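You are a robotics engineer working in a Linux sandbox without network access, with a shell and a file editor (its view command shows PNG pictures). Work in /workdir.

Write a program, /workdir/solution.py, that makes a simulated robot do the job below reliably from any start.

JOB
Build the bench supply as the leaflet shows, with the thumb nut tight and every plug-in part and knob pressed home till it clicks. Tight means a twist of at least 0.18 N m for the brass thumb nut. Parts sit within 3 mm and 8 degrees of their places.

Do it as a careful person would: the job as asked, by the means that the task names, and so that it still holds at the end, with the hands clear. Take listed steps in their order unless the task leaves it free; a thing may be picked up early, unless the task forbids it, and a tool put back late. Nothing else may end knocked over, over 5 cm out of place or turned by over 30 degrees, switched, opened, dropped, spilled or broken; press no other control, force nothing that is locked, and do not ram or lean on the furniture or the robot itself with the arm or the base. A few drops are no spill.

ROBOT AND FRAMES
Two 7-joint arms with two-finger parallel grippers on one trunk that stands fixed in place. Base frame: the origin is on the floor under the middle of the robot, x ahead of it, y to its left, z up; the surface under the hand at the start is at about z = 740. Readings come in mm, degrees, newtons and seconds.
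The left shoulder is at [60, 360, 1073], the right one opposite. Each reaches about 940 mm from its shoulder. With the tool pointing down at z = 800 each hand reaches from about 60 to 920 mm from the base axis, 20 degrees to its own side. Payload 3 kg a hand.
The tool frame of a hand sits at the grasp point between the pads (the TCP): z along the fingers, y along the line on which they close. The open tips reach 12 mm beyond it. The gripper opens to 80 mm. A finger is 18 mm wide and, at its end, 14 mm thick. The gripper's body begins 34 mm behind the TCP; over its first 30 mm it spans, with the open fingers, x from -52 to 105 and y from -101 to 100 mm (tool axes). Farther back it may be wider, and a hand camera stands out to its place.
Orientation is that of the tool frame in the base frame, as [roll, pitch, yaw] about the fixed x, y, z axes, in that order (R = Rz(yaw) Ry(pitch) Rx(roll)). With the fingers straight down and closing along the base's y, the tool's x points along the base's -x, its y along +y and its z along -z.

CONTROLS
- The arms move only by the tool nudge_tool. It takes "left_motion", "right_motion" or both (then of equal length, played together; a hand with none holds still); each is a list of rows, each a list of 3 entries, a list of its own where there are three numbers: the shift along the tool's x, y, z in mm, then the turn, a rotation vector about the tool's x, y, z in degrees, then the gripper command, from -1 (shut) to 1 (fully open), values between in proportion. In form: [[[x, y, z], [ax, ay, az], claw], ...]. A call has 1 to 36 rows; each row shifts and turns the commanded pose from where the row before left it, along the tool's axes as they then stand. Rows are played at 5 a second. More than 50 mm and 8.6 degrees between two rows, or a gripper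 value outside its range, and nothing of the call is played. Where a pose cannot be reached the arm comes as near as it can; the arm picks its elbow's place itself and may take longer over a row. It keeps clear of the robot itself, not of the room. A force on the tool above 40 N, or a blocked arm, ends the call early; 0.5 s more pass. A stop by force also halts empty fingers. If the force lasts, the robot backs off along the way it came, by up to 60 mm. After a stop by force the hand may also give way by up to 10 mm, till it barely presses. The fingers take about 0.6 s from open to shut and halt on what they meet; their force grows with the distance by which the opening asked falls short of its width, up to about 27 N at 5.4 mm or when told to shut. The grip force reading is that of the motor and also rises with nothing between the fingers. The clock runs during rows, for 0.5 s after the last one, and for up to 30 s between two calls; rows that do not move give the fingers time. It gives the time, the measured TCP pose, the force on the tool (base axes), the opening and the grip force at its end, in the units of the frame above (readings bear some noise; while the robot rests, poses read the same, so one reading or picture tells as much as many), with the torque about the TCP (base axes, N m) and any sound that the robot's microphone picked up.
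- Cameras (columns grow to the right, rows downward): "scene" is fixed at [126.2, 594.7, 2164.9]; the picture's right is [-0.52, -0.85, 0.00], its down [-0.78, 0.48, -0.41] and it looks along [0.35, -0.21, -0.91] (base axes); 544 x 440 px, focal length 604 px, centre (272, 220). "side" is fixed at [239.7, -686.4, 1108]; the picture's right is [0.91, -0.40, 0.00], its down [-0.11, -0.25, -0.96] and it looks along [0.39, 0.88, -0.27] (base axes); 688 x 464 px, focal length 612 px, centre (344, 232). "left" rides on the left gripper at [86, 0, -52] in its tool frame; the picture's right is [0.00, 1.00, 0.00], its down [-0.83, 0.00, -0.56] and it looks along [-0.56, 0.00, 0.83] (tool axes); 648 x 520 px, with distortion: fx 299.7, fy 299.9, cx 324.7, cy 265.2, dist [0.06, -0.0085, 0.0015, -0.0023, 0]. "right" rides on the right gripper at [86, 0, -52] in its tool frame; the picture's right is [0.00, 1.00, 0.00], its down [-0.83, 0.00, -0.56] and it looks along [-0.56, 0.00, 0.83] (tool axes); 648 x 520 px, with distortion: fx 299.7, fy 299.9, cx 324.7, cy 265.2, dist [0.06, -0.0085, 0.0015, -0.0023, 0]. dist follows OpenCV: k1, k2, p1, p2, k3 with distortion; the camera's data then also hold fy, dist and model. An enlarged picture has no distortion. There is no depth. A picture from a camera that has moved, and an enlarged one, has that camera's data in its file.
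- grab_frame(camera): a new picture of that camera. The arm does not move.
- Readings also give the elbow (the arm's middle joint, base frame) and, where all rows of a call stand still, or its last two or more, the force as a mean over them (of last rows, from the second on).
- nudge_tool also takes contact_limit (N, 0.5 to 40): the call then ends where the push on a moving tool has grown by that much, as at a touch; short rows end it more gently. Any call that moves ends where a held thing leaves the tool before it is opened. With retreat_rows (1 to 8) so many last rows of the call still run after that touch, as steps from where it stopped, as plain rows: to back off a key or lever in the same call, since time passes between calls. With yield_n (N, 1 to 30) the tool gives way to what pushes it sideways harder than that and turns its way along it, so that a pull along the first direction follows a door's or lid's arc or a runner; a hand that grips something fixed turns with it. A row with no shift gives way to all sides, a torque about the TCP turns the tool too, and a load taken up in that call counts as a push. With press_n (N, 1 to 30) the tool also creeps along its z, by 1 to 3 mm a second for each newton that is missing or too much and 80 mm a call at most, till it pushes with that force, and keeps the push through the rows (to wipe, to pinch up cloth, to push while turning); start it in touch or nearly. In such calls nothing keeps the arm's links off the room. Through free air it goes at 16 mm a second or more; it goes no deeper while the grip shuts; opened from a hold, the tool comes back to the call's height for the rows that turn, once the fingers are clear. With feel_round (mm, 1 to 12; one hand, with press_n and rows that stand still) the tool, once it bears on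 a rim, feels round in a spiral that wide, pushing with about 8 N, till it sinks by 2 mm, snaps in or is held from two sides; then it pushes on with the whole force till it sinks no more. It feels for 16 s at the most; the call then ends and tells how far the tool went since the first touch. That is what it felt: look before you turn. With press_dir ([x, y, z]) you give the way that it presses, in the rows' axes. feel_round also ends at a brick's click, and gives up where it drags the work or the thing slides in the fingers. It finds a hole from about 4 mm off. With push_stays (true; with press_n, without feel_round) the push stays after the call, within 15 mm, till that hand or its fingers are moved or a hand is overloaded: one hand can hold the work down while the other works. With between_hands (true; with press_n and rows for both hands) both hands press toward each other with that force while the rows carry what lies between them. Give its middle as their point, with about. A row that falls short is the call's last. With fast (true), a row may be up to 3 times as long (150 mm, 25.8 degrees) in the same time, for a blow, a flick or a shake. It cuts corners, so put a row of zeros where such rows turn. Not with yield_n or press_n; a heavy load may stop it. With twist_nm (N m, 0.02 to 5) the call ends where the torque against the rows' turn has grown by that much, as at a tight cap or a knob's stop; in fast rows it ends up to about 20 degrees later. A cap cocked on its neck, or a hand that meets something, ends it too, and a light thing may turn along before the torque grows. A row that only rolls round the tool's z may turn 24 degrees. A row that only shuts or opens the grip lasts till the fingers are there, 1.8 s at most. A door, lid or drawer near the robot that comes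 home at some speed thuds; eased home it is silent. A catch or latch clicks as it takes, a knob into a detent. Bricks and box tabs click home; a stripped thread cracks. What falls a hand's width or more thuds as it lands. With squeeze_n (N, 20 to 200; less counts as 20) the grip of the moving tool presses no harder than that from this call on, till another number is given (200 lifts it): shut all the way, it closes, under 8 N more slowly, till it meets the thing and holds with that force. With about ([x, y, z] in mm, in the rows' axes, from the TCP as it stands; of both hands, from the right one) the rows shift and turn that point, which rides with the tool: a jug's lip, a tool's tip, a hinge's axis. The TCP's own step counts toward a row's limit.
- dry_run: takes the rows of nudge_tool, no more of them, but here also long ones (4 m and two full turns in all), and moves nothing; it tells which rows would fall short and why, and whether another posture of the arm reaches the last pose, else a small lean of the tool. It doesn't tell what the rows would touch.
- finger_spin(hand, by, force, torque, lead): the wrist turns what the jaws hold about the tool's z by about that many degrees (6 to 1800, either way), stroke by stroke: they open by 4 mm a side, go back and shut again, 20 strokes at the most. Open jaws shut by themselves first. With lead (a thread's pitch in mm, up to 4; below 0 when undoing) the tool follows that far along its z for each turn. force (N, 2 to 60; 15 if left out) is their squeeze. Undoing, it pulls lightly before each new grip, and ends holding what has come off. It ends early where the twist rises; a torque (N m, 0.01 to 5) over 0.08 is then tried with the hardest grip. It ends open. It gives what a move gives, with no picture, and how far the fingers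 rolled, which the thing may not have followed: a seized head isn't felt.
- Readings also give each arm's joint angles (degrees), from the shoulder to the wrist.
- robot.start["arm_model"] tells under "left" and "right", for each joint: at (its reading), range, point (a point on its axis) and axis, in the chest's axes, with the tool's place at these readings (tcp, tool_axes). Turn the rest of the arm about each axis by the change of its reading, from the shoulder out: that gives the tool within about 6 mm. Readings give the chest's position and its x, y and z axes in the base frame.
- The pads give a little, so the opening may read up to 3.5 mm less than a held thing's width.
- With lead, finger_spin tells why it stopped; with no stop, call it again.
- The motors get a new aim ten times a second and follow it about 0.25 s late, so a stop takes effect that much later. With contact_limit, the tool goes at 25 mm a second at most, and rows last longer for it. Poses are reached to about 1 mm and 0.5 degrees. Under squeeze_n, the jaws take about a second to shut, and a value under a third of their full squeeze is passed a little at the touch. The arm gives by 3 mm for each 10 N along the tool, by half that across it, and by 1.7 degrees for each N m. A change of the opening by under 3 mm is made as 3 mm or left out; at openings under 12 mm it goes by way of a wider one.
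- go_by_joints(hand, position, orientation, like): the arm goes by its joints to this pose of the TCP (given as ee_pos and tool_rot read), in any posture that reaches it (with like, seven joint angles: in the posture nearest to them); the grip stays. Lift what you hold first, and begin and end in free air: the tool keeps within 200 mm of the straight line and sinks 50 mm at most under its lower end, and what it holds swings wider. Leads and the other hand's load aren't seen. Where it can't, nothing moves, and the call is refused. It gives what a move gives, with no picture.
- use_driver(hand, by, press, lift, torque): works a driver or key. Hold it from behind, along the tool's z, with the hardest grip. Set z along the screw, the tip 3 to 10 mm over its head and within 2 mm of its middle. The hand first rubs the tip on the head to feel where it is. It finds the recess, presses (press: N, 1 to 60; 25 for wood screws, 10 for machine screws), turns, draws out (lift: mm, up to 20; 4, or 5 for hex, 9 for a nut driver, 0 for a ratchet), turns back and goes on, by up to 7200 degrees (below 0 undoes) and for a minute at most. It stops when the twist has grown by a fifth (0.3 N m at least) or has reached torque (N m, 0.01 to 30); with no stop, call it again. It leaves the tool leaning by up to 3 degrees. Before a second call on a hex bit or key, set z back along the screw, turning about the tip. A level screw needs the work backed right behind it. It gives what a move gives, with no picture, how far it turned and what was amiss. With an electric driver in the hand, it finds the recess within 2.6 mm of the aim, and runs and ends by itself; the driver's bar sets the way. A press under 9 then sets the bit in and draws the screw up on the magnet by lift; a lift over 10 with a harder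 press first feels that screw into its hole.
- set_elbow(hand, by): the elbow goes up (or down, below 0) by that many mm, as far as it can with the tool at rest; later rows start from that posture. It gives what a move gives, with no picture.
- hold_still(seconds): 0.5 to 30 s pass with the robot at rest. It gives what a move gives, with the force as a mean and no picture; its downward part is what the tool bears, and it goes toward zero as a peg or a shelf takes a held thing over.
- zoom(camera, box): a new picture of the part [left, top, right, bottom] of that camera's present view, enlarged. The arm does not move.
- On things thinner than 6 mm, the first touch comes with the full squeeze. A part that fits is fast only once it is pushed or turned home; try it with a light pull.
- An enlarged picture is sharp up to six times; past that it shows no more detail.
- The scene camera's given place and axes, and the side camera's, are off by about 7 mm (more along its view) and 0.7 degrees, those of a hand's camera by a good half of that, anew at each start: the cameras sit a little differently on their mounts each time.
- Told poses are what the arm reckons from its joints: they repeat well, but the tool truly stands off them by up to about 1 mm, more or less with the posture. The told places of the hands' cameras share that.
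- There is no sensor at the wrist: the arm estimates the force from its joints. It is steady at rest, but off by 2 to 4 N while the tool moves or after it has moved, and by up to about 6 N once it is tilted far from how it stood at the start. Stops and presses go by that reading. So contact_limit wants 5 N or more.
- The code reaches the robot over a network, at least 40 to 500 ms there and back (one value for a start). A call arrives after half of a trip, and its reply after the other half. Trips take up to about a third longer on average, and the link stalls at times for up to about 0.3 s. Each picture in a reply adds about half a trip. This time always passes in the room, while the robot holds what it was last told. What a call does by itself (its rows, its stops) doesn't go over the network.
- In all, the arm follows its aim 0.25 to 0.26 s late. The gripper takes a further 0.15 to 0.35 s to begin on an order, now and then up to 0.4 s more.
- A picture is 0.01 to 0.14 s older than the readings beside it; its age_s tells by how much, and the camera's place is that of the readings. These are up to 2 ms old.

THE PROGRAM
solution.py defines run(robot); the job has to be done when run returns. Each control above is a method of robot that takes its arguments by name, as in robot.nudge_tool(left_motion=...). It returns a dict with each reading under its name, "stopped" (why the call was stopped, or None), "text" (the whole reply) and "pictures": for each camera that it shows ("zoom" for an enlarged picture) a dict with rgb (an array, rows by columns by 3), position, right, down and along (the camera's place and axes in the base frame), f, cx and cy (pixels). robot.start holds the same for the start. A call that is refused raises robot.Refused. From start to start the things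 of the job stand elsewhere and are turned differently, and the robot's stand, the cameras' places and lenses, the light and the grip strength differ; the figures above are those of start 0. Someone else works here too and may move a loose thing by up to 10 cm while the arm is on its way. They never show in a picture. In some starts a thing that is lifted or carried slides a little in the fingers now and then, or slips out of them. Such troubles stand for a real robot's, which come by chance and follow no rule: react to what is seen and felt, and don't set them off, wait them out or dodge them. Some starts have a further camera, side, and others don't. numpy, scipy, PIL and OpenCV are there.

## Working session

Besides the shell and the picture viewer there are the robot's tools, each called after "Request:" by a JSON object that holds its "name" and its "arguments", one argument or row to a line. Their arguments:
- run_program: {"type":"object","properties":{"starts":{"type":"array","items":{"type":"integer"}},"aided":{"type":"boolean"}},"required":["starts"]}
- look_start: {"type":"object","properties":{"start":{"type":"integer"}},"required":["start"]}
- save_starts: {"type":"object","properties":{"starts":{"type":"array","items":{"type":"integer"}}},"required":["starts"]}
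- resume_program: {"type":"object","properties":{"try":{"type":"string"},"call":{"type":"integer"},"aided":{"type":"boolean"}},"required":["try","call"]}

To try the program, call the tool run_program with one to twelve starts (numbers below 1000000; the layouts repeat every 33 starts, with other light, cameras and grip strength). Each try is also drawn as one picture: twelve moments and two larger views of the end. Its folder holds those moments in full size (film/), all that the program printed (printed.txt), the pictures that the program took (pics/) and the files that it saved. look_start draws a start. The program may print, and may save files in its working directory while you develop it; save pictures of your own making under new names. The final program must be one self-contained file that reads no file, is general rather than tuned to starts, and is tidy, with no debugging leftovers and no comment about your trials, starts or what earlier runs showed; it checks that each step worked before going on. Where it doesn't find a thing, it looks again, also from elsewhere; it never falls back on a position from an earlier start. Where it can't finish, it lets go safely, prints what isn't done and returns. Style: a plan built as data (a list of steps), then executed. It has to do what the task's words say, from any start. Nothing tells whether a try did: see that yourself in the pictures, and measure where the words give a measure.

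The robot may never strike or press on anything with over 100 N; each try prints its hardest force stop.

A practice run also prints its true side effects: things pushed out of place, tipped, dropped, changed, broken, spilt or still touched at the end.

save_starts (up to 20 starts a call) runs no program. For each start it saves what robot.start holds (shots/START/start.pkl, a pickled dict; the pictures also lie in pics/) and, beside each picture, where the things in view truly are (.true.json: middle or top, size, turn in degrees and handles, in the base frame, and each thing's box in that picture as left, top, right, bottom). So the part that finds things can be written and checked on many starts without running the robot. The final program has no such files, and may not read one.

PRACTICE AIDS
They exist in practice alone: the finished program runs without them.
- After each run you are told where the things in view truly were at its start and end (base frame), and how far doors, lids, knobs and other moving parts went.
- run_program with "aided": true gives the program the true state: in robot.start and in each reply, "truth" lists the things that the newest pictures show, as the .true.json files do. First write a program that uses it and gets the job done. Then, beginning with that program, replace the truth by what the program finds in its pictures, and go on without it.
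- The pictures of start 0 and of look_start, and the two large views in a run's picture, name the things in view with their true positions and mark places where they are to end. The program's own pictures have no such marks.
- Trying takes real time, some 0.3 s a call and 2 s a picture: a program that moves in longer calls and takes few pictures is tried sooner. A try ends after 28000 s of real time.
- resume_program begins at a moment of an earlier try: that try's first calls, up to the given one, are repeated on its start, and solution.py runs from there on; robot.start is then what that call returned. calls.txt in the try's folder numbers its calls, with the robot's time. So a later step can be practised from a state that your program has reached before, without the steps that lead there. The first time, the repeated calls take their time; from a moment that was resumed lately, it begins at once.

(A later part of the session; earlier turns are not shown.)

```bash
cd /workdir; cat src/i_plan.py src/j_steps.py
```

```text
# ---------------------------------------------------------------- planning

SLACK, HOVER = 6.0, 45.0
STAGE = np.array([410, 60])
HAND_OVER_COST, PUT_DOWN_COST = 1.5, 5.0


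@dataclass(eq=False)
class Grasp:
    """The tool's pose in a part's frame.

    entry names the end or side that the fingers come from; doubt is how far off (mm) the pose may be."""
    kind: Kind
    pose: np.ndarray
    width: float
    cost: float = 0.0
    entry: str = 'other'
    doubt: float = 1.2

    @cached_property
    def boxes(self):
        return hand_boxes(self.width - 1, self.width + SLACK)

    @cached_property
    def possible(self):
        own = Obstacles(self.kind.shape.surface)
        return self.width < 70 and own.room(self.pose, hand_boxes(self.width + 1.6, self.width + SLACK), 1) > 0.4

    def levelled(self, degrees):
        """A rough grasp of a leaning part, with the jaws turned out of line with its faces."""
        pose = self.pose @ turn(X, degrees)
        points = carry(inverse(pose), self.kind.shape.surface)
        across = points[(abs(points[:, 0]) < 10) & (points[:, 2] < TIP + 1), 1]
        if not len(across):
            return self
        return Grasp(self.kind, pose @ shift(0, (across.min() + across.max()) / 2, 0), np.ptp(across),
                     self.cost + abs(degrees) / 12)


@cache
def grasps_of(kind):
    """The grasps of a kind of part, but for those that its symmetry repeats."""
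    entries = []
    for direction, width, breadth, low, high in kind.grips:
        face, half = turn(Z, direction - 90) @ shift(0, 0, (low + high) / 2), (high - low) / 2
        entries += [('top', face @ turn(Y, 180), width, half, breadth), ('bottom', face, width, half, breadth),
                    ('side', face @ turn(Y, 90), width, breadth, half)]
    if kind.rests_on(RESTS[0]) and kind.height > 15.5 and kind is not RING:
        x, y = kind.shape.size[:2] / 2 * (0.75 if kind.round else 1)
        entries += [('other', turn(X, 90), kind.height, y, x), ('other', turn(X, 90) @ turn(Y, 90), kind.height, x, y)]
    grasps = []
    for entry, facing, width, deep, wide in entries:
        offsets = {0}
        if entry == 'side':
            offsets |= {wide - k for k in (-3, -1.5, 0, 2, 4, 7) if k < wide} | {min(0, 7 - wide)}
        for offset, overlap, lean, flip in itertools.product(
                sorted(offsets), (6, 7, 8, 10, 12, 14, 17, 20), (0, 15, -15, 30, -30, 45, -45), (0, 180)):
            across = min(offset + 9, wide) - max(offset - 9, -wide)
            pivot = min(overlap / 2, deep)
            pose = (facing @ shift(offset, 0, pivot - deep) @ turn(Y, lean) @ turn(Z, flip)
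                    @ shift(0, 0, overlap - pivot - TIP))
            cost = (0.1 * abs(min(17, 2 * deep + 7) - overlap) + 0.25 * max(0, 9 - overlap)
                    + 0.12 * max(0, min(13, 2 * wide) - across) + (abs(lean) / 15) ** 1.5 * 0.4)
            grasps.append(Grasp(kind, pose, width, cost, entry))
    return sorted(grasps, key=lambda grasp: grasp.cost)


def grasp_held(arm):
    """The grasp in which an arm holds its part."""
    kind, pose = arm.load.kind, inverse(arm.hold)
    across = carry(arm.hold, kind.shape.surface)
    across = across[(abs(across[:, 0]) < 9) & (across[:, 2] < TIP), 1]
    square = abs(pose[2, 1]) < 0.09 and (kind.round or abs(pose[:2, 1]).max() > 0.996)
    entry = 'other' if not square else 'top' if pose[2, 2] < -0.68 else 'bottom' if pose[2, 2] > 0.68 else 'side'
    return Grasp(kind, pose, np.ptp(across) if len(across) else arm.opening, 0, entry, 0)


@dataclass
class Choice:
    """A possible move: its cost, the tool's pose at its end, and the grasp and arm that it uses."""
    cost: float
    tool: np.ndarray
    grasp: Grasp = None
    arm: Arm = None
    giver: np.ndarray = None
    pull: np.ndarray = None


def cheapest(choices):
    return min(filter(None, choices), key=lambda choice: choice.cost, default=None)


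class Planner:
    """Chooses how one part gets from where it is to its seat, among given obstacles."""

    def __init__(self, left, right, step, seat, obstacles):
        self.left, self.right, self.step, self.kind = left, right, step, step.kind
        self.seat, self.obstacles, self.round_seat = seat, obstacles, obstacles.near(seat[:3, 3], 170)
        self.strains, self.fits, self.offers, self.meetings = {}, {}, {}, {}

    def strain(self, arm, tool):
        """The cost of an arm's postures at a pose and on the way in; infinite if out of reach."""
        key = arm.side, (tool[:3, :3] * 20).round().astype(int).tobytes(), (tool[:3, 3] // 12).tobytes()
        if key not in self.strains:
            joints = arm.linkage.solve(tool)
            before = None if joints is None else arm.linkage.solve(tool @ shift(0, 0, -HOVER), joints)
            strain = np.inf if before is None else max(map(arm.linkage.strain, (joints, before)))
            self.strains[key] = 2 * strain if strain < 1.1 else np.inf
        return self.strains[key]

    def fit(self, grasp):
        """The left hand's best pose for putting the part home in a grasp."""
        if grasp not in self.fits:
            best = None
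            if grasp.entry == 'top' and angle(grasp.pose[:3, 2], -Z) < self.step.most_lean:
                tools = self.seat @ self.kind.turns @ grasp.pose
                for tool in sorted(tools, key=lambda tool: tool[0, 0] + 0.3 * tool[1, 0]):
                    room = self.round_seat.room(tool, grasp.boxes)
                    cost = 0.25 * max(0, 5 - room) + 0.1 * (1 + tool[0, 0])
                    if room > 0.3 + grasp.doubt and (best is None or cost < best.cost):
                        best = cheapest([best, Choice(cost + self.strain(self.left, tool), tool, grasp)])
            self.fits[grasp] = best if best and best.cost < np.inf else None
        return self.fits[grasp]

    def meeting(self, giving, taking):
        """The cost and the part's pose of the best place for two grasps to meet."""
        between = inverse(giving.pose) @ taking
        key = (between[:3, :3] * 8).round().astype(int).tobytes()
        if key not in self.meetings:
            level = swing(giving.pose[:3, 2] - taking[:3, 2], Y)
            poses = [shift(400, 40, self.left.bench.table + height) @ turn(Z, yaw) @ turn(Y, roll) @ level
                     for height in (80, 120, 170) for yaw in (0, -20, 20) for roll in range(0, 360, 15)]
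            costs = [2 + (pose @ giving.pose)[2, 2] + (pose @ taking)[2, 2] + pose[2, 3] / 400 - 2.7 for pose in poses]
            found = []
            for cost, pose in sorted(zip(costs, poses), key=lambda pair: pair[0])[:90]:
                if cost < min((c for c, _ in found), default=3) and all(
                        self.obstacles.room(pose @ tool, giving.boxes, 15) >= 15 for tool in (giving.pose, taking)):
                    cost += self.strain(self.right, pose @ giving.pose)
                    cost += self.strain(self.left, pose @ taking) if cost < np.inf else 0
                    found += [(cost, pose @ giving.pose)] if cost < 5 else []
            self.meetings[key] = min(found, key=lambda pair: pair[0], default=None)
        return self.meetings[key]

    def offer(self, giving):
        """The best way for the left hand to take the part from above out of the right one."""
        if giving not in self.offers:
            best, options = None, []
            if giving.entry in ('side', 'bottom'):
                spin = turn(Z, np.degrees(np.arctan2(giving.pose[1, 1], giving.pose[0, 1])))
                turns = spin @ self.kind.turns[::6] if self.kind.round else self.kind.turns
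                tops = [grasp for grasp in grasps_of(self.kind)
                        if grasp.entry == 'top' and grasp.possible and grasp.pose[2, 2] < -0.8]
                for _, group in itertools.groupby(sorted(tops, key=lambda top: top.width), lambda top: top.width):
                    group = [(top, way @ top.pose) for top in group for way in turns]
                    rooms = room_between(giving.pose, giving.boxes, np.array([pose for _, pose in group]), group[0][0].boxes)
                    options += [(top.cost + 0.2 * max(0, 4 - room) + 0.8 * (abs(pose[:3, 1] @ giving.pose[:3, 1]) < 0.5),
                                 top, pose) for (top, pose), room in zip(group, rooms) if room > 0.8 + giving.doubt]
            for cost, top, pose in sorted(options, key=lambda option: option[0]):
                if best and cost >= best.cost:
                    break
                fit = self.fit(top)
                cost += fit.cost if fit else PUT_DOWN_COST if self.kind.rests_on(RESTS[0]) else np.inf
                meeting = cost < (best.cost if best else np.inf) and self.meeting(giving, pose)
                if meeting:
                    best = cheapest([best, Choice(cost + max(meeting[0], 0), meeting[1] @ inverse(giving.pose) @ pose,
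                                                  Grasp(self.kind, pose, top.width, 0, 'top'), self.left, meeting[1])])
            self.offers[giving] = best
        return self.offers[giving]

    def onward(self, arm, grasp):
        """The cost of getting the part home from an arm's grasp."""
        if arm is self.left and self.fit(grasp):
            return self.fit(grasp).cost
        if arm is self.right and self.offer(grasp):
            return HAND_OVER_COST + self.offer(grasp).cost
        return PUT_DOWN_COST + HAND_OVER_COST + 2

    def pick(self, pose, ground, limit=np.inf, arms=None):
        """The best way to pick the part up from a pose, if one costs less than limit."""
        grasps, near = grasps_of(self.kind), self.obstacles.near(pose[:3, 3], 190)
        if self.kind.round:
            x, y = pose[2 if abs(pose[2, 2]) < 0.995 else 0, :2]
            pose = pose @ turn(Z, np.degrees(np.arctan2(-x, y)))
        tools = (pose @ self.kind.turns)[:, None] @ np.array([grasp.pose for grasp in grasps])
        rolls = np.degrees(np.arcsin(tools[..., 2, 1].clip(-1, 1)))
        options = []
        for way, number in zip(*np.nonzero((tools[..., 2, 2] < -0.55) & (abs(rolls) < 48))):
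            grasp, tool, roll = grasps[number], tools[way, number], rolls[way, number]
            cost = grasp.cost + 1.5 * (1 + tool[2, 2])
            for arm in arms or (self.left, self.right):
                straight = grasp.entry == 'top' if arm is self.left else grasp.entry in ('side', 'bottom')
                onward = (0 if arm is self.left else HAND_OVER_COST) if straight else PUT_DOWN_COST + HAND_OVER_COST + 2
                if abs(roll) < 30:
                    options.append((cost + onward, cost, arm, grasp, tool, 0))
                if abs(roll) > 9 and not (self.kind.round and grasp.entry == 'side'):
                    options += [(cost + PUT_DOWN_COST + HAND_OVER_COST + 2 + abs(roll) * share / 12, cost, arm, grasp,
                                 tool, share * roll) for share in (0.5, 0.9)]
        best = None
        for bound, cost, arm, grasp, tool, roll in sorted(options, key=lambda option: option[0]):
            if bound >= (best.cost if best else limit):
                break
            if not grasp.possible:
                continue
            if roll:
                rough = grasp.levelled(roll)
                tool, grasp, cost = tool @ inverse(grasp.pose) @ rough.pose, rough, cost + abs(roll) / 12
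            tips = carry(tool, [(x, y * (grasp.width / 2 + out), TIP) for x in (-9, 9) for y in (-1, 1) for out in (1, 16)])
            if (tips[:, 2] - ground.under(tips)).min() < 1.2 or not grasp.possible:
                continue
            room = near.room(tool, grasp.boxes, 4)
            if room > 1.2:
                cost += 0.2 * (4 - room) + self.strain(arm, tool) + 0.3 * (gap(arm.pose, tool)[1] > 10)
                if cost < np.inf:
                    cost += self.onward(arm, grasp)
                    if cost < (best.cost if best else limit):
                        best = Choice(cost, tool, grasp, arm)
        return best

    def free_spots(self, ground):
        """Flat spots that both arms reach, the roomiest first."""
        spots = np.array([(x, y, 0) for x in range(370, 600, 15) for y in range(-140, 220, 15)], float)
        spots[:, 2] = ground.under(spots)
        spots = spots[np.ptp(ground.under(spots[:, None] + 55 * DIRECTIONS), axis=1) < 1]
        tall = self.obstacles.points[self.obstacles.points[:, 2] > self.left.bench.table + 13][::5]
        room = np.array([np.linalg.norm(tall[:, :2] - spot[:2], axis=1).min() for spot in spots])
        worth = np.minimum(room, 130) - 0.15 * np.linalg.norm(spots[:, :2] - STAGE, axis=1)
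        while len(spots):
            spot = spots[worth.argmax()]
            yield spot
            apart = np.linalg.norm(spots - spot, axis=1) > 70
            spots, worth = spots[apart], worth[apart]

    def put_down(self, arm, grasp, ground):
        """Where to put the part down so that the rest of its way is easiest."""
        best = None
        spin = np.eye(4)
        if self.kind.round:
            across = grasp.pose[:3, 1] if abs(grasp.pose[2, 1]) < 0.7 else grasp.pose[:3, 0]
            spin = turn(Z, -np.degrees(np.arctan2(across[1], across[0])))
        rests = [rest @ spin @ way for rest in RESTS if self.kind.rests_on(rest) for way in (np.eye(4), turn(Z, 180))]
        for spot in itertools.islice(self.free_spots(ground), 4):
            for rest, yaw in itertools.product(rests, range(0, 360, 30)):
                pose = ground.drop(self.kind, np.array([shift(spot) @ turn(Z, yaw) @ rest]))[0]
                tool = pose @ grasp.pose
                roll = np.degrees(np.arcsin(tool[2, 1]))
                if tool[2, 2] > -0.6 or abs(roll) > 45:
                    continue
                hanging = tool @ turn(X, roll * (abs(roll) > 5)) @ inverse(grasp.pose)
                tool = shift(0, 0, 0.8) @ ground.drop(self.kind, np.array([hanging]))[0] @ grasp.pose
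                tool[2, 3] += max(0, 1.2 - self.obstacles.room(tool, grasp.boxes))
                if self.obstacles.room(tool, grasp.boxes) < 1:
                    continue
                cost = abs(roll) / 10 + (tool @ inverse(grasp.pose) - pose)[2, 3] / 3 + self.strain(arm, tool)
                limit = best.cost - cost - 0.2 if best else 30
                if cost < np.inf and limit > 0:
                    again = self.pick(pose, ground, min(limit, PUT_DOWN_COST + HAND_OVER_COST + 2))
                    best = cheapest([best, Choice(cost + (again.cost if again else 20), tool, grasp, arm)])
            if best and best.cost < 12:
                break
        return best

    def drag(self, pose, heaps):
        """How to pull a part that can't be taken into the open, with the shut fingertips on its top."""
        points = carry(pose, self.kind.shape.surface)
        middle = points.mean(0)
        middle[2] = points[np.linalg.norm((points - middle)[:, :2], axis=1) < 9, 2].max(initial=middle[2])
        compass = np.array([turn(Z, yaw)[:3, 0] for yaw in range(0, 360, 20)])
        round_about = np.vstack([compass * (self.kind.radius + out) for out in (0, 8, 18)])
        pulls = []
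        for pull in np.vstack([30 * compass, 55 * compass]):
            path = heaps.drop(self.kind, np.array([shift(share * pull) @ pose for share in np.linspace(0, 1, 12)]))
            end = path[-1, :3, 3]
            crowding = (abs(heaps.under(end + round_about) - heaps.under(end)) > 2).mean()
            pulls.append((np.ptp(path[:, 2, 3]) / 20 + (path[:, 2, 3].max() - path[0, 2, 3]) / 3 + 4 * crowding
                          + np.linalg.norm(end[:2] - [500, 200]) / 100, pull))
        near, boxes = self.obstacles.near(middle, 240), hand_boxes(0, 0)
        for _, pull in sorted(pulls, key=lambda pair: pair[0])[:8]:
            choices = []
            for lean, yaw, ahead in itertools.product((0, 20, 40, -20), range(0, 360, 30), (0, 6)):
                tool = on_fingertips(pointing(yaw, lean), middle + ahead * unit(pull))
                if all(near.room(shift(share * pull) @ tool, boxes) > 0.8 for share in (0, 0.5, 1)):
                    choices += [Choice(abs(lean) / 20 + ahead / 6 + self.strain(arm, tool)
                                       + self.strain(arm, shift(pull) @ tool), tool, arm=arm, pull=pull)
                                for arm in (self.left, self.right)]
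            if choices and cheapest(choices).cost < np.inf:
                return cheapest(choices)
        return None


# ---------------------------------------------------------------- the plan

@dataclass
class Step:
    """A part's place on the board, with the heights of its foot as it enters and once it is home."""
    action: str
    kind: Kind
    place: tuple
    mouth: float
    floor: float
    most_lean: float = 35

    @property
    def travel(self):
        return self.mouth - self.floor

    def seat(self, board):
        return board @ shift(*self.place, self.floor + self.kind.height / 2)


PITCH = 1.0
PLAN = [
    Step('lay', RING, (-103, 60), 52, 0),
    Step('lay', DISC, (-103, 60), 52, 28.3, 20),
    Step('screw', NUT, (-103, 60), 52, 40, 6),
    Step('press', FAN, (112, 60), 10, 0),
    Step('press', REGULATOR, (-20, 60), 8, 0),
    Step('press', REGULATOR, (45, 60), 8, 0),
    Step('press', RECTIFIER, (-118, -6), 5, 0),
    Step('press', CAPACITOR, (-72, -2), 7, 0),
    Step('press', CAPACITOR, (-32, -2), 7, 0),
    Step('press', CAPACITOR, (8, -2), 7, 0),
    Step('press', CAPACITOR, (48, -2), 7, 0),
    Step('press', RELAY, (87, -6), 8, 0),
    Step('press', RELAY, (125, -6), 8, 0),
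    Step('press', RED_FUSE, (-122, -64), 13, 2),
    Step('press', BLUE_FUSE, (-88, -64), 13, 2),
    Step('press', YELLOW_FUSE, (-54, -64), 13, 2),
    Step('press', TERMINAL, (-10, -66), 8, 0),
    Step('press', TERMINAL, (34, -66), 8, 0),
    Step('press', RED_KNOB, (80, -66), 21, 9),
    Step('press', WHITE_KNOB, (122, -66), 21, 9),
]
```

```bash
cd /workdir; cat src/k_look.py src/g_room.py
```

```text
# ---------------------------------------------------------------- keeping track of things

SURVEY = {'left': [(-200, 0), (-200, 220), (-200, 400), (0, 400), (0, 250), (0, 30)],
          'right': [(-200, -430), (-200, -200), (-30, -250), (-30, -430)]}


def settled(kind, views, pose, ground):
    """A part's pose, laid flat if it all but lies flat on level ground."""
    if kind is RING and pose[2, 2] < 0:
        pose = pose @ turn(X, 180)
    ups = [sign * pose[:3, k] for k in range(3) for sign in (-1, 1)]
    if kind.round:
        ups = [pose[:3, 2], -pose[:3, 2], unit(Z - pose[2, 2] * pose[:3, 2])]
    up = max(ups, key=lambda up: up[2])
    flat = ground.drop(kind, np.array([frame((swing(up, Z) @ pose)[:3, :3], pose[:3, 3])]))[0]
    if angle(up, Z) > 8 or abs(flat[2, 3] - pose[2, 3]) > 3 or np.ptp(ground.under(carry(flat, 0.6 * kind.rim))) > 1:
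        return pose
    return refine(kind.shape, views, flat, (2, 2, 0.3, 0.3, 0.3, 4), (1.5, 1, 0.7))[0]


class Lookout:
    """Keeps what is known of the bench true to what the hands' cameras show."""

    def __init__(self, bench, left, right):
        self.bench, self.left, self.right, self.mirages = bench, left, right, []

    def overlook(self, arm, x, y, height=345):
        """A whole picture from high above a place."""
        pose = pointing(0, 15)
        pose[:3, 3] = [x, y, self.bench.table + height] - carry(pose, arm.camera.mount[:3, 3])
        arm.travel(pose)
        return arm.look()

    def sight_hand(self, arm):
        """Pictures of a hand's fingers, which give its camera's place roughly."""
        views = []
        for opening in (60, 14):
            arm.open(opening)
            views.append(arm.look(arm.pose[:3, 3], 40))
            views[-1].unhide()
        sight_fingers(views)
        return views

    def calibrate(self, arm, finger_views, yaws):
        """Fits a hand's camera to pictures of the board from all round."""
        bench, views = self.bench, []
        for yaw in yaws:
            pose = arm.vantage(bench.board[:3, 3], 290, 34, [yaw, yaw - 15, yaw + 15])
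            if pose is not None:
                arm.travel(pose)
                views.append(bench.mask(arm.look(bench.board[:3, 3], 175), fittings=False))
        board, support = calibrate(finger_views, views, bench.board)
        if support < 0.55:
            raise Trouble(f'the {arm.side} camera does not make out the board')
        return board

    def set_up(self):
        """Finds the board, the mat and the leaflet, calibrates both cameras and finds the parts."""
        bench, left, right = self.bench, self.left, self.right
        right.park()
        views = [self.overlook(left, 440, y) for y in (480, 270, 60)]
        left.camera.tint = views[1].bench_tint()
        fingers = self.sight_hand(left)
        bench.board, support = find_board(views, bench.table + 28)
        if support < 0.4:
            raise Trouble('the board is not in sight')
        bench.board = self.calibrate(left, fingers, (0, 80, 170, -80))
        for view in views:
            bench.mask(view).hide(BOARD.solids[:2], bench.board, 2)
        bench.mat = find_mat(views, bench.board)[0]
        left.park()
        right.camera.tint = self.overlook(right, 440, -100).bench_tint()
        self.calibrate(right, self.sight_hand(right), (10, 50, 90, 130))
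        views = self.survey()
        for view in views:
            view.hide(BOARD.solids[:2], bench.board, 2)
        bench.mat = find_mat(views, bench.board)[0]
        leaflet, support = find_leaflet(views, bench.mat)
        bench.leaflet = leaflet if support > 0.35 else bench.mat @ LEAFLET_ON_MAT
        self.identify(views)

    def survey(self, offset=(0, 0), height=345):
        """Pictures of the whole bench."""
        views = []
        for arm in (self.right, self.left):
            arm.other.park()
            for spot in SURVEY[arm.side]:
                with suppress(Trouble):
                    views.append(self.overlook(arm, *(self.bench.mat[:2, 3] + spot + offset), height))
        return views

    def identify(self, views, corners=None, on_board=False):
        """Looks through pictures for the parts whose places are not known."""
        bench = self.bench
        lost = [part for part in bench.parts if part.pose is None and part not in (self.left.load, self.right.load)]
        for view in views:
            bench.mask(view).keep(TABLE_TOP, bench.mat)
            if not on_board:
                view.hide(BOARD.solids[:2], bench.board)
        if corners is None:
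            corners = bench.mat[:2, 3] - [360, 590], bench.mat[:2, 3] + [290, 570]
        kinds = [part.kind for part in lost]
        for sighting in find_parts(kinds, views, corners, bench.ground(), self.mirages):
            next(part for part in lost if part.kind is sighting.kind and part.pose is None).pose = sighting.pose

    def search_near(self, point):
        """Looks round a place for parts that are lost."""
        arm = self.nearest(point)
        arm.other.park()
        views = []
        for aside in (-35, 35):
            pose = arm.vantage(point, 290, 15, arm.bearing(point) + np.array([aside, 0, -aside]))
            if pose is not None:
                arm.travel(pose)
                views.append(arm.look(point, 190))
        self.identify(views, (point[:2] - 170, point[:2] + 170), on_board=True)

    def doubt(self, part):
        """Looks for a part anew; a sighting that has misled more than once is not trusted again."""
        point, part.pose = part.pose[:3, 3], None
        self.mirages += [(part.kind, point)] * (part.setbacks > 0)
        self.search_near(point)

    def nearest(self, point):
        return min((self.left, self.right), key=lambda arm: np.linalg.norm(point - arm.linkage.points[0]))

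    def examine(self, part, views):
        """Fits a loose part to the last of some close pictures, and to all if it has not moved.

        Gives the pictures that still hold."""
        bench, point = self.bench, part.pose[:3, 3]
        views, ground = [bench.mask(view, part, point) for view in views], bench.ground()
        sighting = search_part(part.kind, views[-1:], point, ground, part.pose)
        moved = np.linalg.norm(sighting.pose[:3, 3] - point) > 5
        if sighting.firmness < (1.15 if moved else 0.92 if part.setbacks < 2 else 0.75):
            self.doubt(part)
            raise Trouble(f'the {part.kind.name} is not where it was seen')
        if moved or len(views) == 1:
            views = views[-1:]
        else:
            sighting = search_part(part.kind, views, point, ground, sighting.pose)
        part.pose = settled(part.kind, views, sighting.pose, ground)
        return views

    def inspect(self, arm, part, yaw):
        """A close picture of a loose part, from aside of a given heading."""
        point = part.pose[:3, 3]
        pose = arm.vantage(point, 170, 25, [*(yaw + np.array([60, -60, 30, -30, 0])), arm.bearing(point)])
        if pose is None:
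            return []
        arm.travel(pose)
        return [arm.look(point, part.kind.radius + 30)]

    def gauge(self, arm, spread, view=None):
        """Measures how a hand holds its part, and looks more widely if it has slid."""
        kind, guess = arm.load.kind, arm.pose @ arm.hold
        views = [self.bench.mask(view or arm.look(guess[:3, 3], kind.radius + 15), at=guess[:3, 3])]
        sighting = search_held(kind, views, guess, arm.pose, spread)
        if sighting.support < 0.85:
            wider = search_held(kind, views, guess, arm.pose, (6, 1, 6, 8, 25, 8))
            sighting = wider if wider.support > sighting.support + 0.08 else sighting
        arm.hold, arm.unsure = inverse(arm.pose) @ sighting.pose, sighting.support < 0.6
        if arm.unsure:
            raise Trouble('it is not in the fingers as it should be')

    def check_board(self, view):
        """Fits the board to a close picture of the left hand; looks for it anew if it has moved."""
        pose, support = refine(BOARD, [self.past_load(view)], self.bench.board, (2, 2, 1.5, 0.3, 0.3, 0.6),
                               (2.5, 1.5, 0.9, 0.6, 0.4))
        if support < 0.6:
            self.find_board_again()
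            raise Trouble('the board has moved')
        self.bench.move_board(pose)

    def past_load(self, view):
        """A picture of the left hand, masked for a look at the board."""
        self.bench.mask(view, fittings=False)
        if self.left.load:
            view.hide(self.left.load.kind.shape.solids, view.tool @ self.left.hold, 1.5)
        return view

    def find_board_again(self):
        bench = self.bench
        self.left.rise(60)
        view = self.overlook(self.left, *(bench.board[:2, 3] - [130, 0]))
        view.unhide()
        pose, support = find_board([view], bench.board[2, 3])
        if support > 0.4:
            bench.move_board(pose)
            bench.move_board(refine(BOARD, [self.past_load(view)], pose, (3, 3, 0.5, 0.2, 0.2, 1))[0])

    def is_home(self, part, seat):
        """Whether a picture of the left hand shows a part at its seat. Notes where it is."""
        view = self.bench.mask(self.left.look(seat[:3, 3], part.kind.radius + 20), part, seat[:3, 3])
        part.pose, support = refine(part.kind.shape, [view], seat, (1, 1, 2, 2, 2, 2), (2.5, 1.5, 1, 0.7))
        return support > 0.5 and gap(part.pose, seat)[0] < 2.5 and angle(part.pose[:3, 2], Z) < 7


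# ---------------------------------------------------------------- room for the hands

TIP = 12.3


def hand_boxes(inner, outer, load=None):
    """Boxes round a hand whose jaws move between two openings, with what lies behind each.

    Gives their middles and half sizes in the tool's frame; load is points that ride with it."""
    boxes = [((-36, -105, -260), (36, 105, -32)), ((-55, -20, -260), (0, 20, -36)),
             ((0, -22, -260), (109, 22, -29)), ((-78, -78, -280), (78, 78, -108))]
    for side in (-1, 1):
        for x, thick, z in ((9, 14.5, TIP), (10, 21, -5), (10.5, 27, -13)):
            near, far = sorted((side * inner / 2, side * (outer / 2 + thick)))
            boxes.append(((-x, near, -40), (x, far, z)))
    if load is not None:
        boxes.append((load.min(0), load.max(0)))
    low, high = np.array(boxes, np.float32).transpose(1, 0, 2)
    return (low + high) / 2, (high - low) / 2


def on_fingertips(tool, point):
    """A tool's pose, shifted so that the lowest of its shut fingertips lies at a point."""
    return frame(tool[:3, :3], point) @ shift(9 * np.clip(10 * tool[2, 0], -1, 1), 0, -TIP)


def room_between(tool, boxes, other_tools, other_boxes):
    """The least distance between one hand and the other in each of its poses."""
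    others = inverse(tool) @ other_tools
    own = np.broadcast_to(np.eye(3), (len(others), 3, 3))
    theirs = others[:, :3, :3].transpose(0, 2, 1)
    axes = np.concatenate([own, theirs, unit(np.cross(own[:, :, None], theirs[:, None]).reshape(-1, 9, 3))], 1)
    turned = axes @ others[:, :3, :3]
    apart = (axes @ boxes[0].T)[..., None] - (turned @ other_boxes[0].T + axes @ others[:, :3, 3:])[:, :, None]
    spans = (abs(axes) @ boxes[1].T)[..., None] + (abs(turned) @ other_boxes[1].T)[:, :, None]
    real = np.linalg.norm(axes, axis=2)[..., None, None] > 0.5
    return np.where(real, abs(apart) - spans, -1e3).max(1).min((1, 2))


class Obstacles:
    """Points on things, and planes (normal and offset) that the hands keep in front of."""

    def __init__(self, points, planes=()):
        self.points, self.planes = np.float32(points).reshape(-1, 3), np.reshape(planes, (-1, 4))

    def near(self, point, radius):
        return Obstacles(self.points[np.linalg.norm(self.points[:, :2] - point[:2], axis=1) < radius], self.planes)

    def room(self, tool, boxes, enough=8.0):
        """How far the boxes of a hand stay from everything, up to enough."""
        middles, halves = boxes
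        facing = self.planes[:, :3] @ tool[:3, :3]
        offsets = self.planes[:, :3] @ tool[:3, 3] + self.planes[:, 3]
        room = (facing @ middles.T - abs(facing) @ halves.T + offsets[:, None]).min(initial=enough)
        points = np.float32(tool[:3, :3].T) @ (self.points - np.float32(tool[:3, 3])).T
        points = points[:, points[2] < (middles + halves)[:, 2].max() + enough]
        for middle, half in zip(middles, halves):
            close = points[:, abs(points[0] - middle[0]) < half[0] + enough]
            room = (abs(close - middle[:, None]) - half[:, None]).max(0).min(initial=room)
        return room


@dataclass(eq=False)
class Part:
    """A part and its pose, which is None while it is held or has not been found."""
    kind: Kind
    pose: np.ndarray = None
    seated: bool = False
    setbacks: int = 0


class Bench:
    """What is known of where things are. snags are points where the fingers met something."""

    def __init__(self, kinds):
        self.parts = [Part(kind) for kind in kinds]
        self.board = self.mat = self.leaflet = None
        self.snags = np.zeros((0, 3))

    @property
    def table(self):
        return 740 if self.board is None else self.board[2, 3] - 28

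    def placed(self, without=None):
        return [part for part in self.parts if part.pose is not None and part is not without]

    def obstacles(self, without=None):
        things = [(BOARD, self.board), (MAT, self.mat), (SILL, self.mat)]
        things += [(part.kind.shape, part.pose) for part in self.placed(without)]
        planes = [(0, 0, 1, -self.table)]
        if self.leaflet is not None:
            things += [(LEAFLET, self.leaflet @ shift(-4, y, 4)) for y in (-6, 6)]
        if self.mat is not None:
            planes += [np.r_[-self.mat[:3, k], self.mat[:3, k] @ self.mat[:3, 3] + wall] for k, wall in enumerate(WALLS)]
        points = [carry(pose, shape.surface) for shape, pose in things if pose is not None]
        return Obstacles(np.vstack(points + [self.snags]), planes)

    def ground(self, parts=None):
        """The bench with some of the parts on it: the seated ones unless others are given."""
        parts = [part for part in self.parts if part.seated] if parts is None else parts
        things = [(BOARD.solids, self.board), (MAT.solids, self.mat)]
        return Ground(self.table, things + [(part.kind.shape.solids, part.pose) for part in parts])

    def mask(self, view, part=None, at=None, fittings=True, loose=True):
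        """Masks the fingers and known things other than a part; those behind a point at are left."""
        things = [([*LEAFLET.solids, LEAFLET_FOOT], self.leaflet, 3)]
        things += [(STANDS, self.mat, 0.3)] + [(FITTINGS, self.board, 0.3)] * fittings
        things += [(other.kind.shape.solids, other.pose, 0.7) for other in self.placed(part) if loose or other.seated]
        eye = view.pose[:3, 3]
        depth = np.inf if at is None else np.linalg.norm(at[:2] - eye[:2]) - 4
        view.unhide()
        view.hide(finger_solids(view.opening), view.tool, 1.5)
        for solids, pose, margin in things:
            if pose is not None:
                view.hide([solid for solid in solids
                           if np.linalg.norm(carry(pose, solid.corners.mean(0))[:2] - eye[:2]) < depth], pose, margin)
        return view

    def move_board(self, pose):
        for part in self.parts:
            if part.seated:
                part.pose = pose @ inverse(self.board) @ part.pose
        self.board = pose
```

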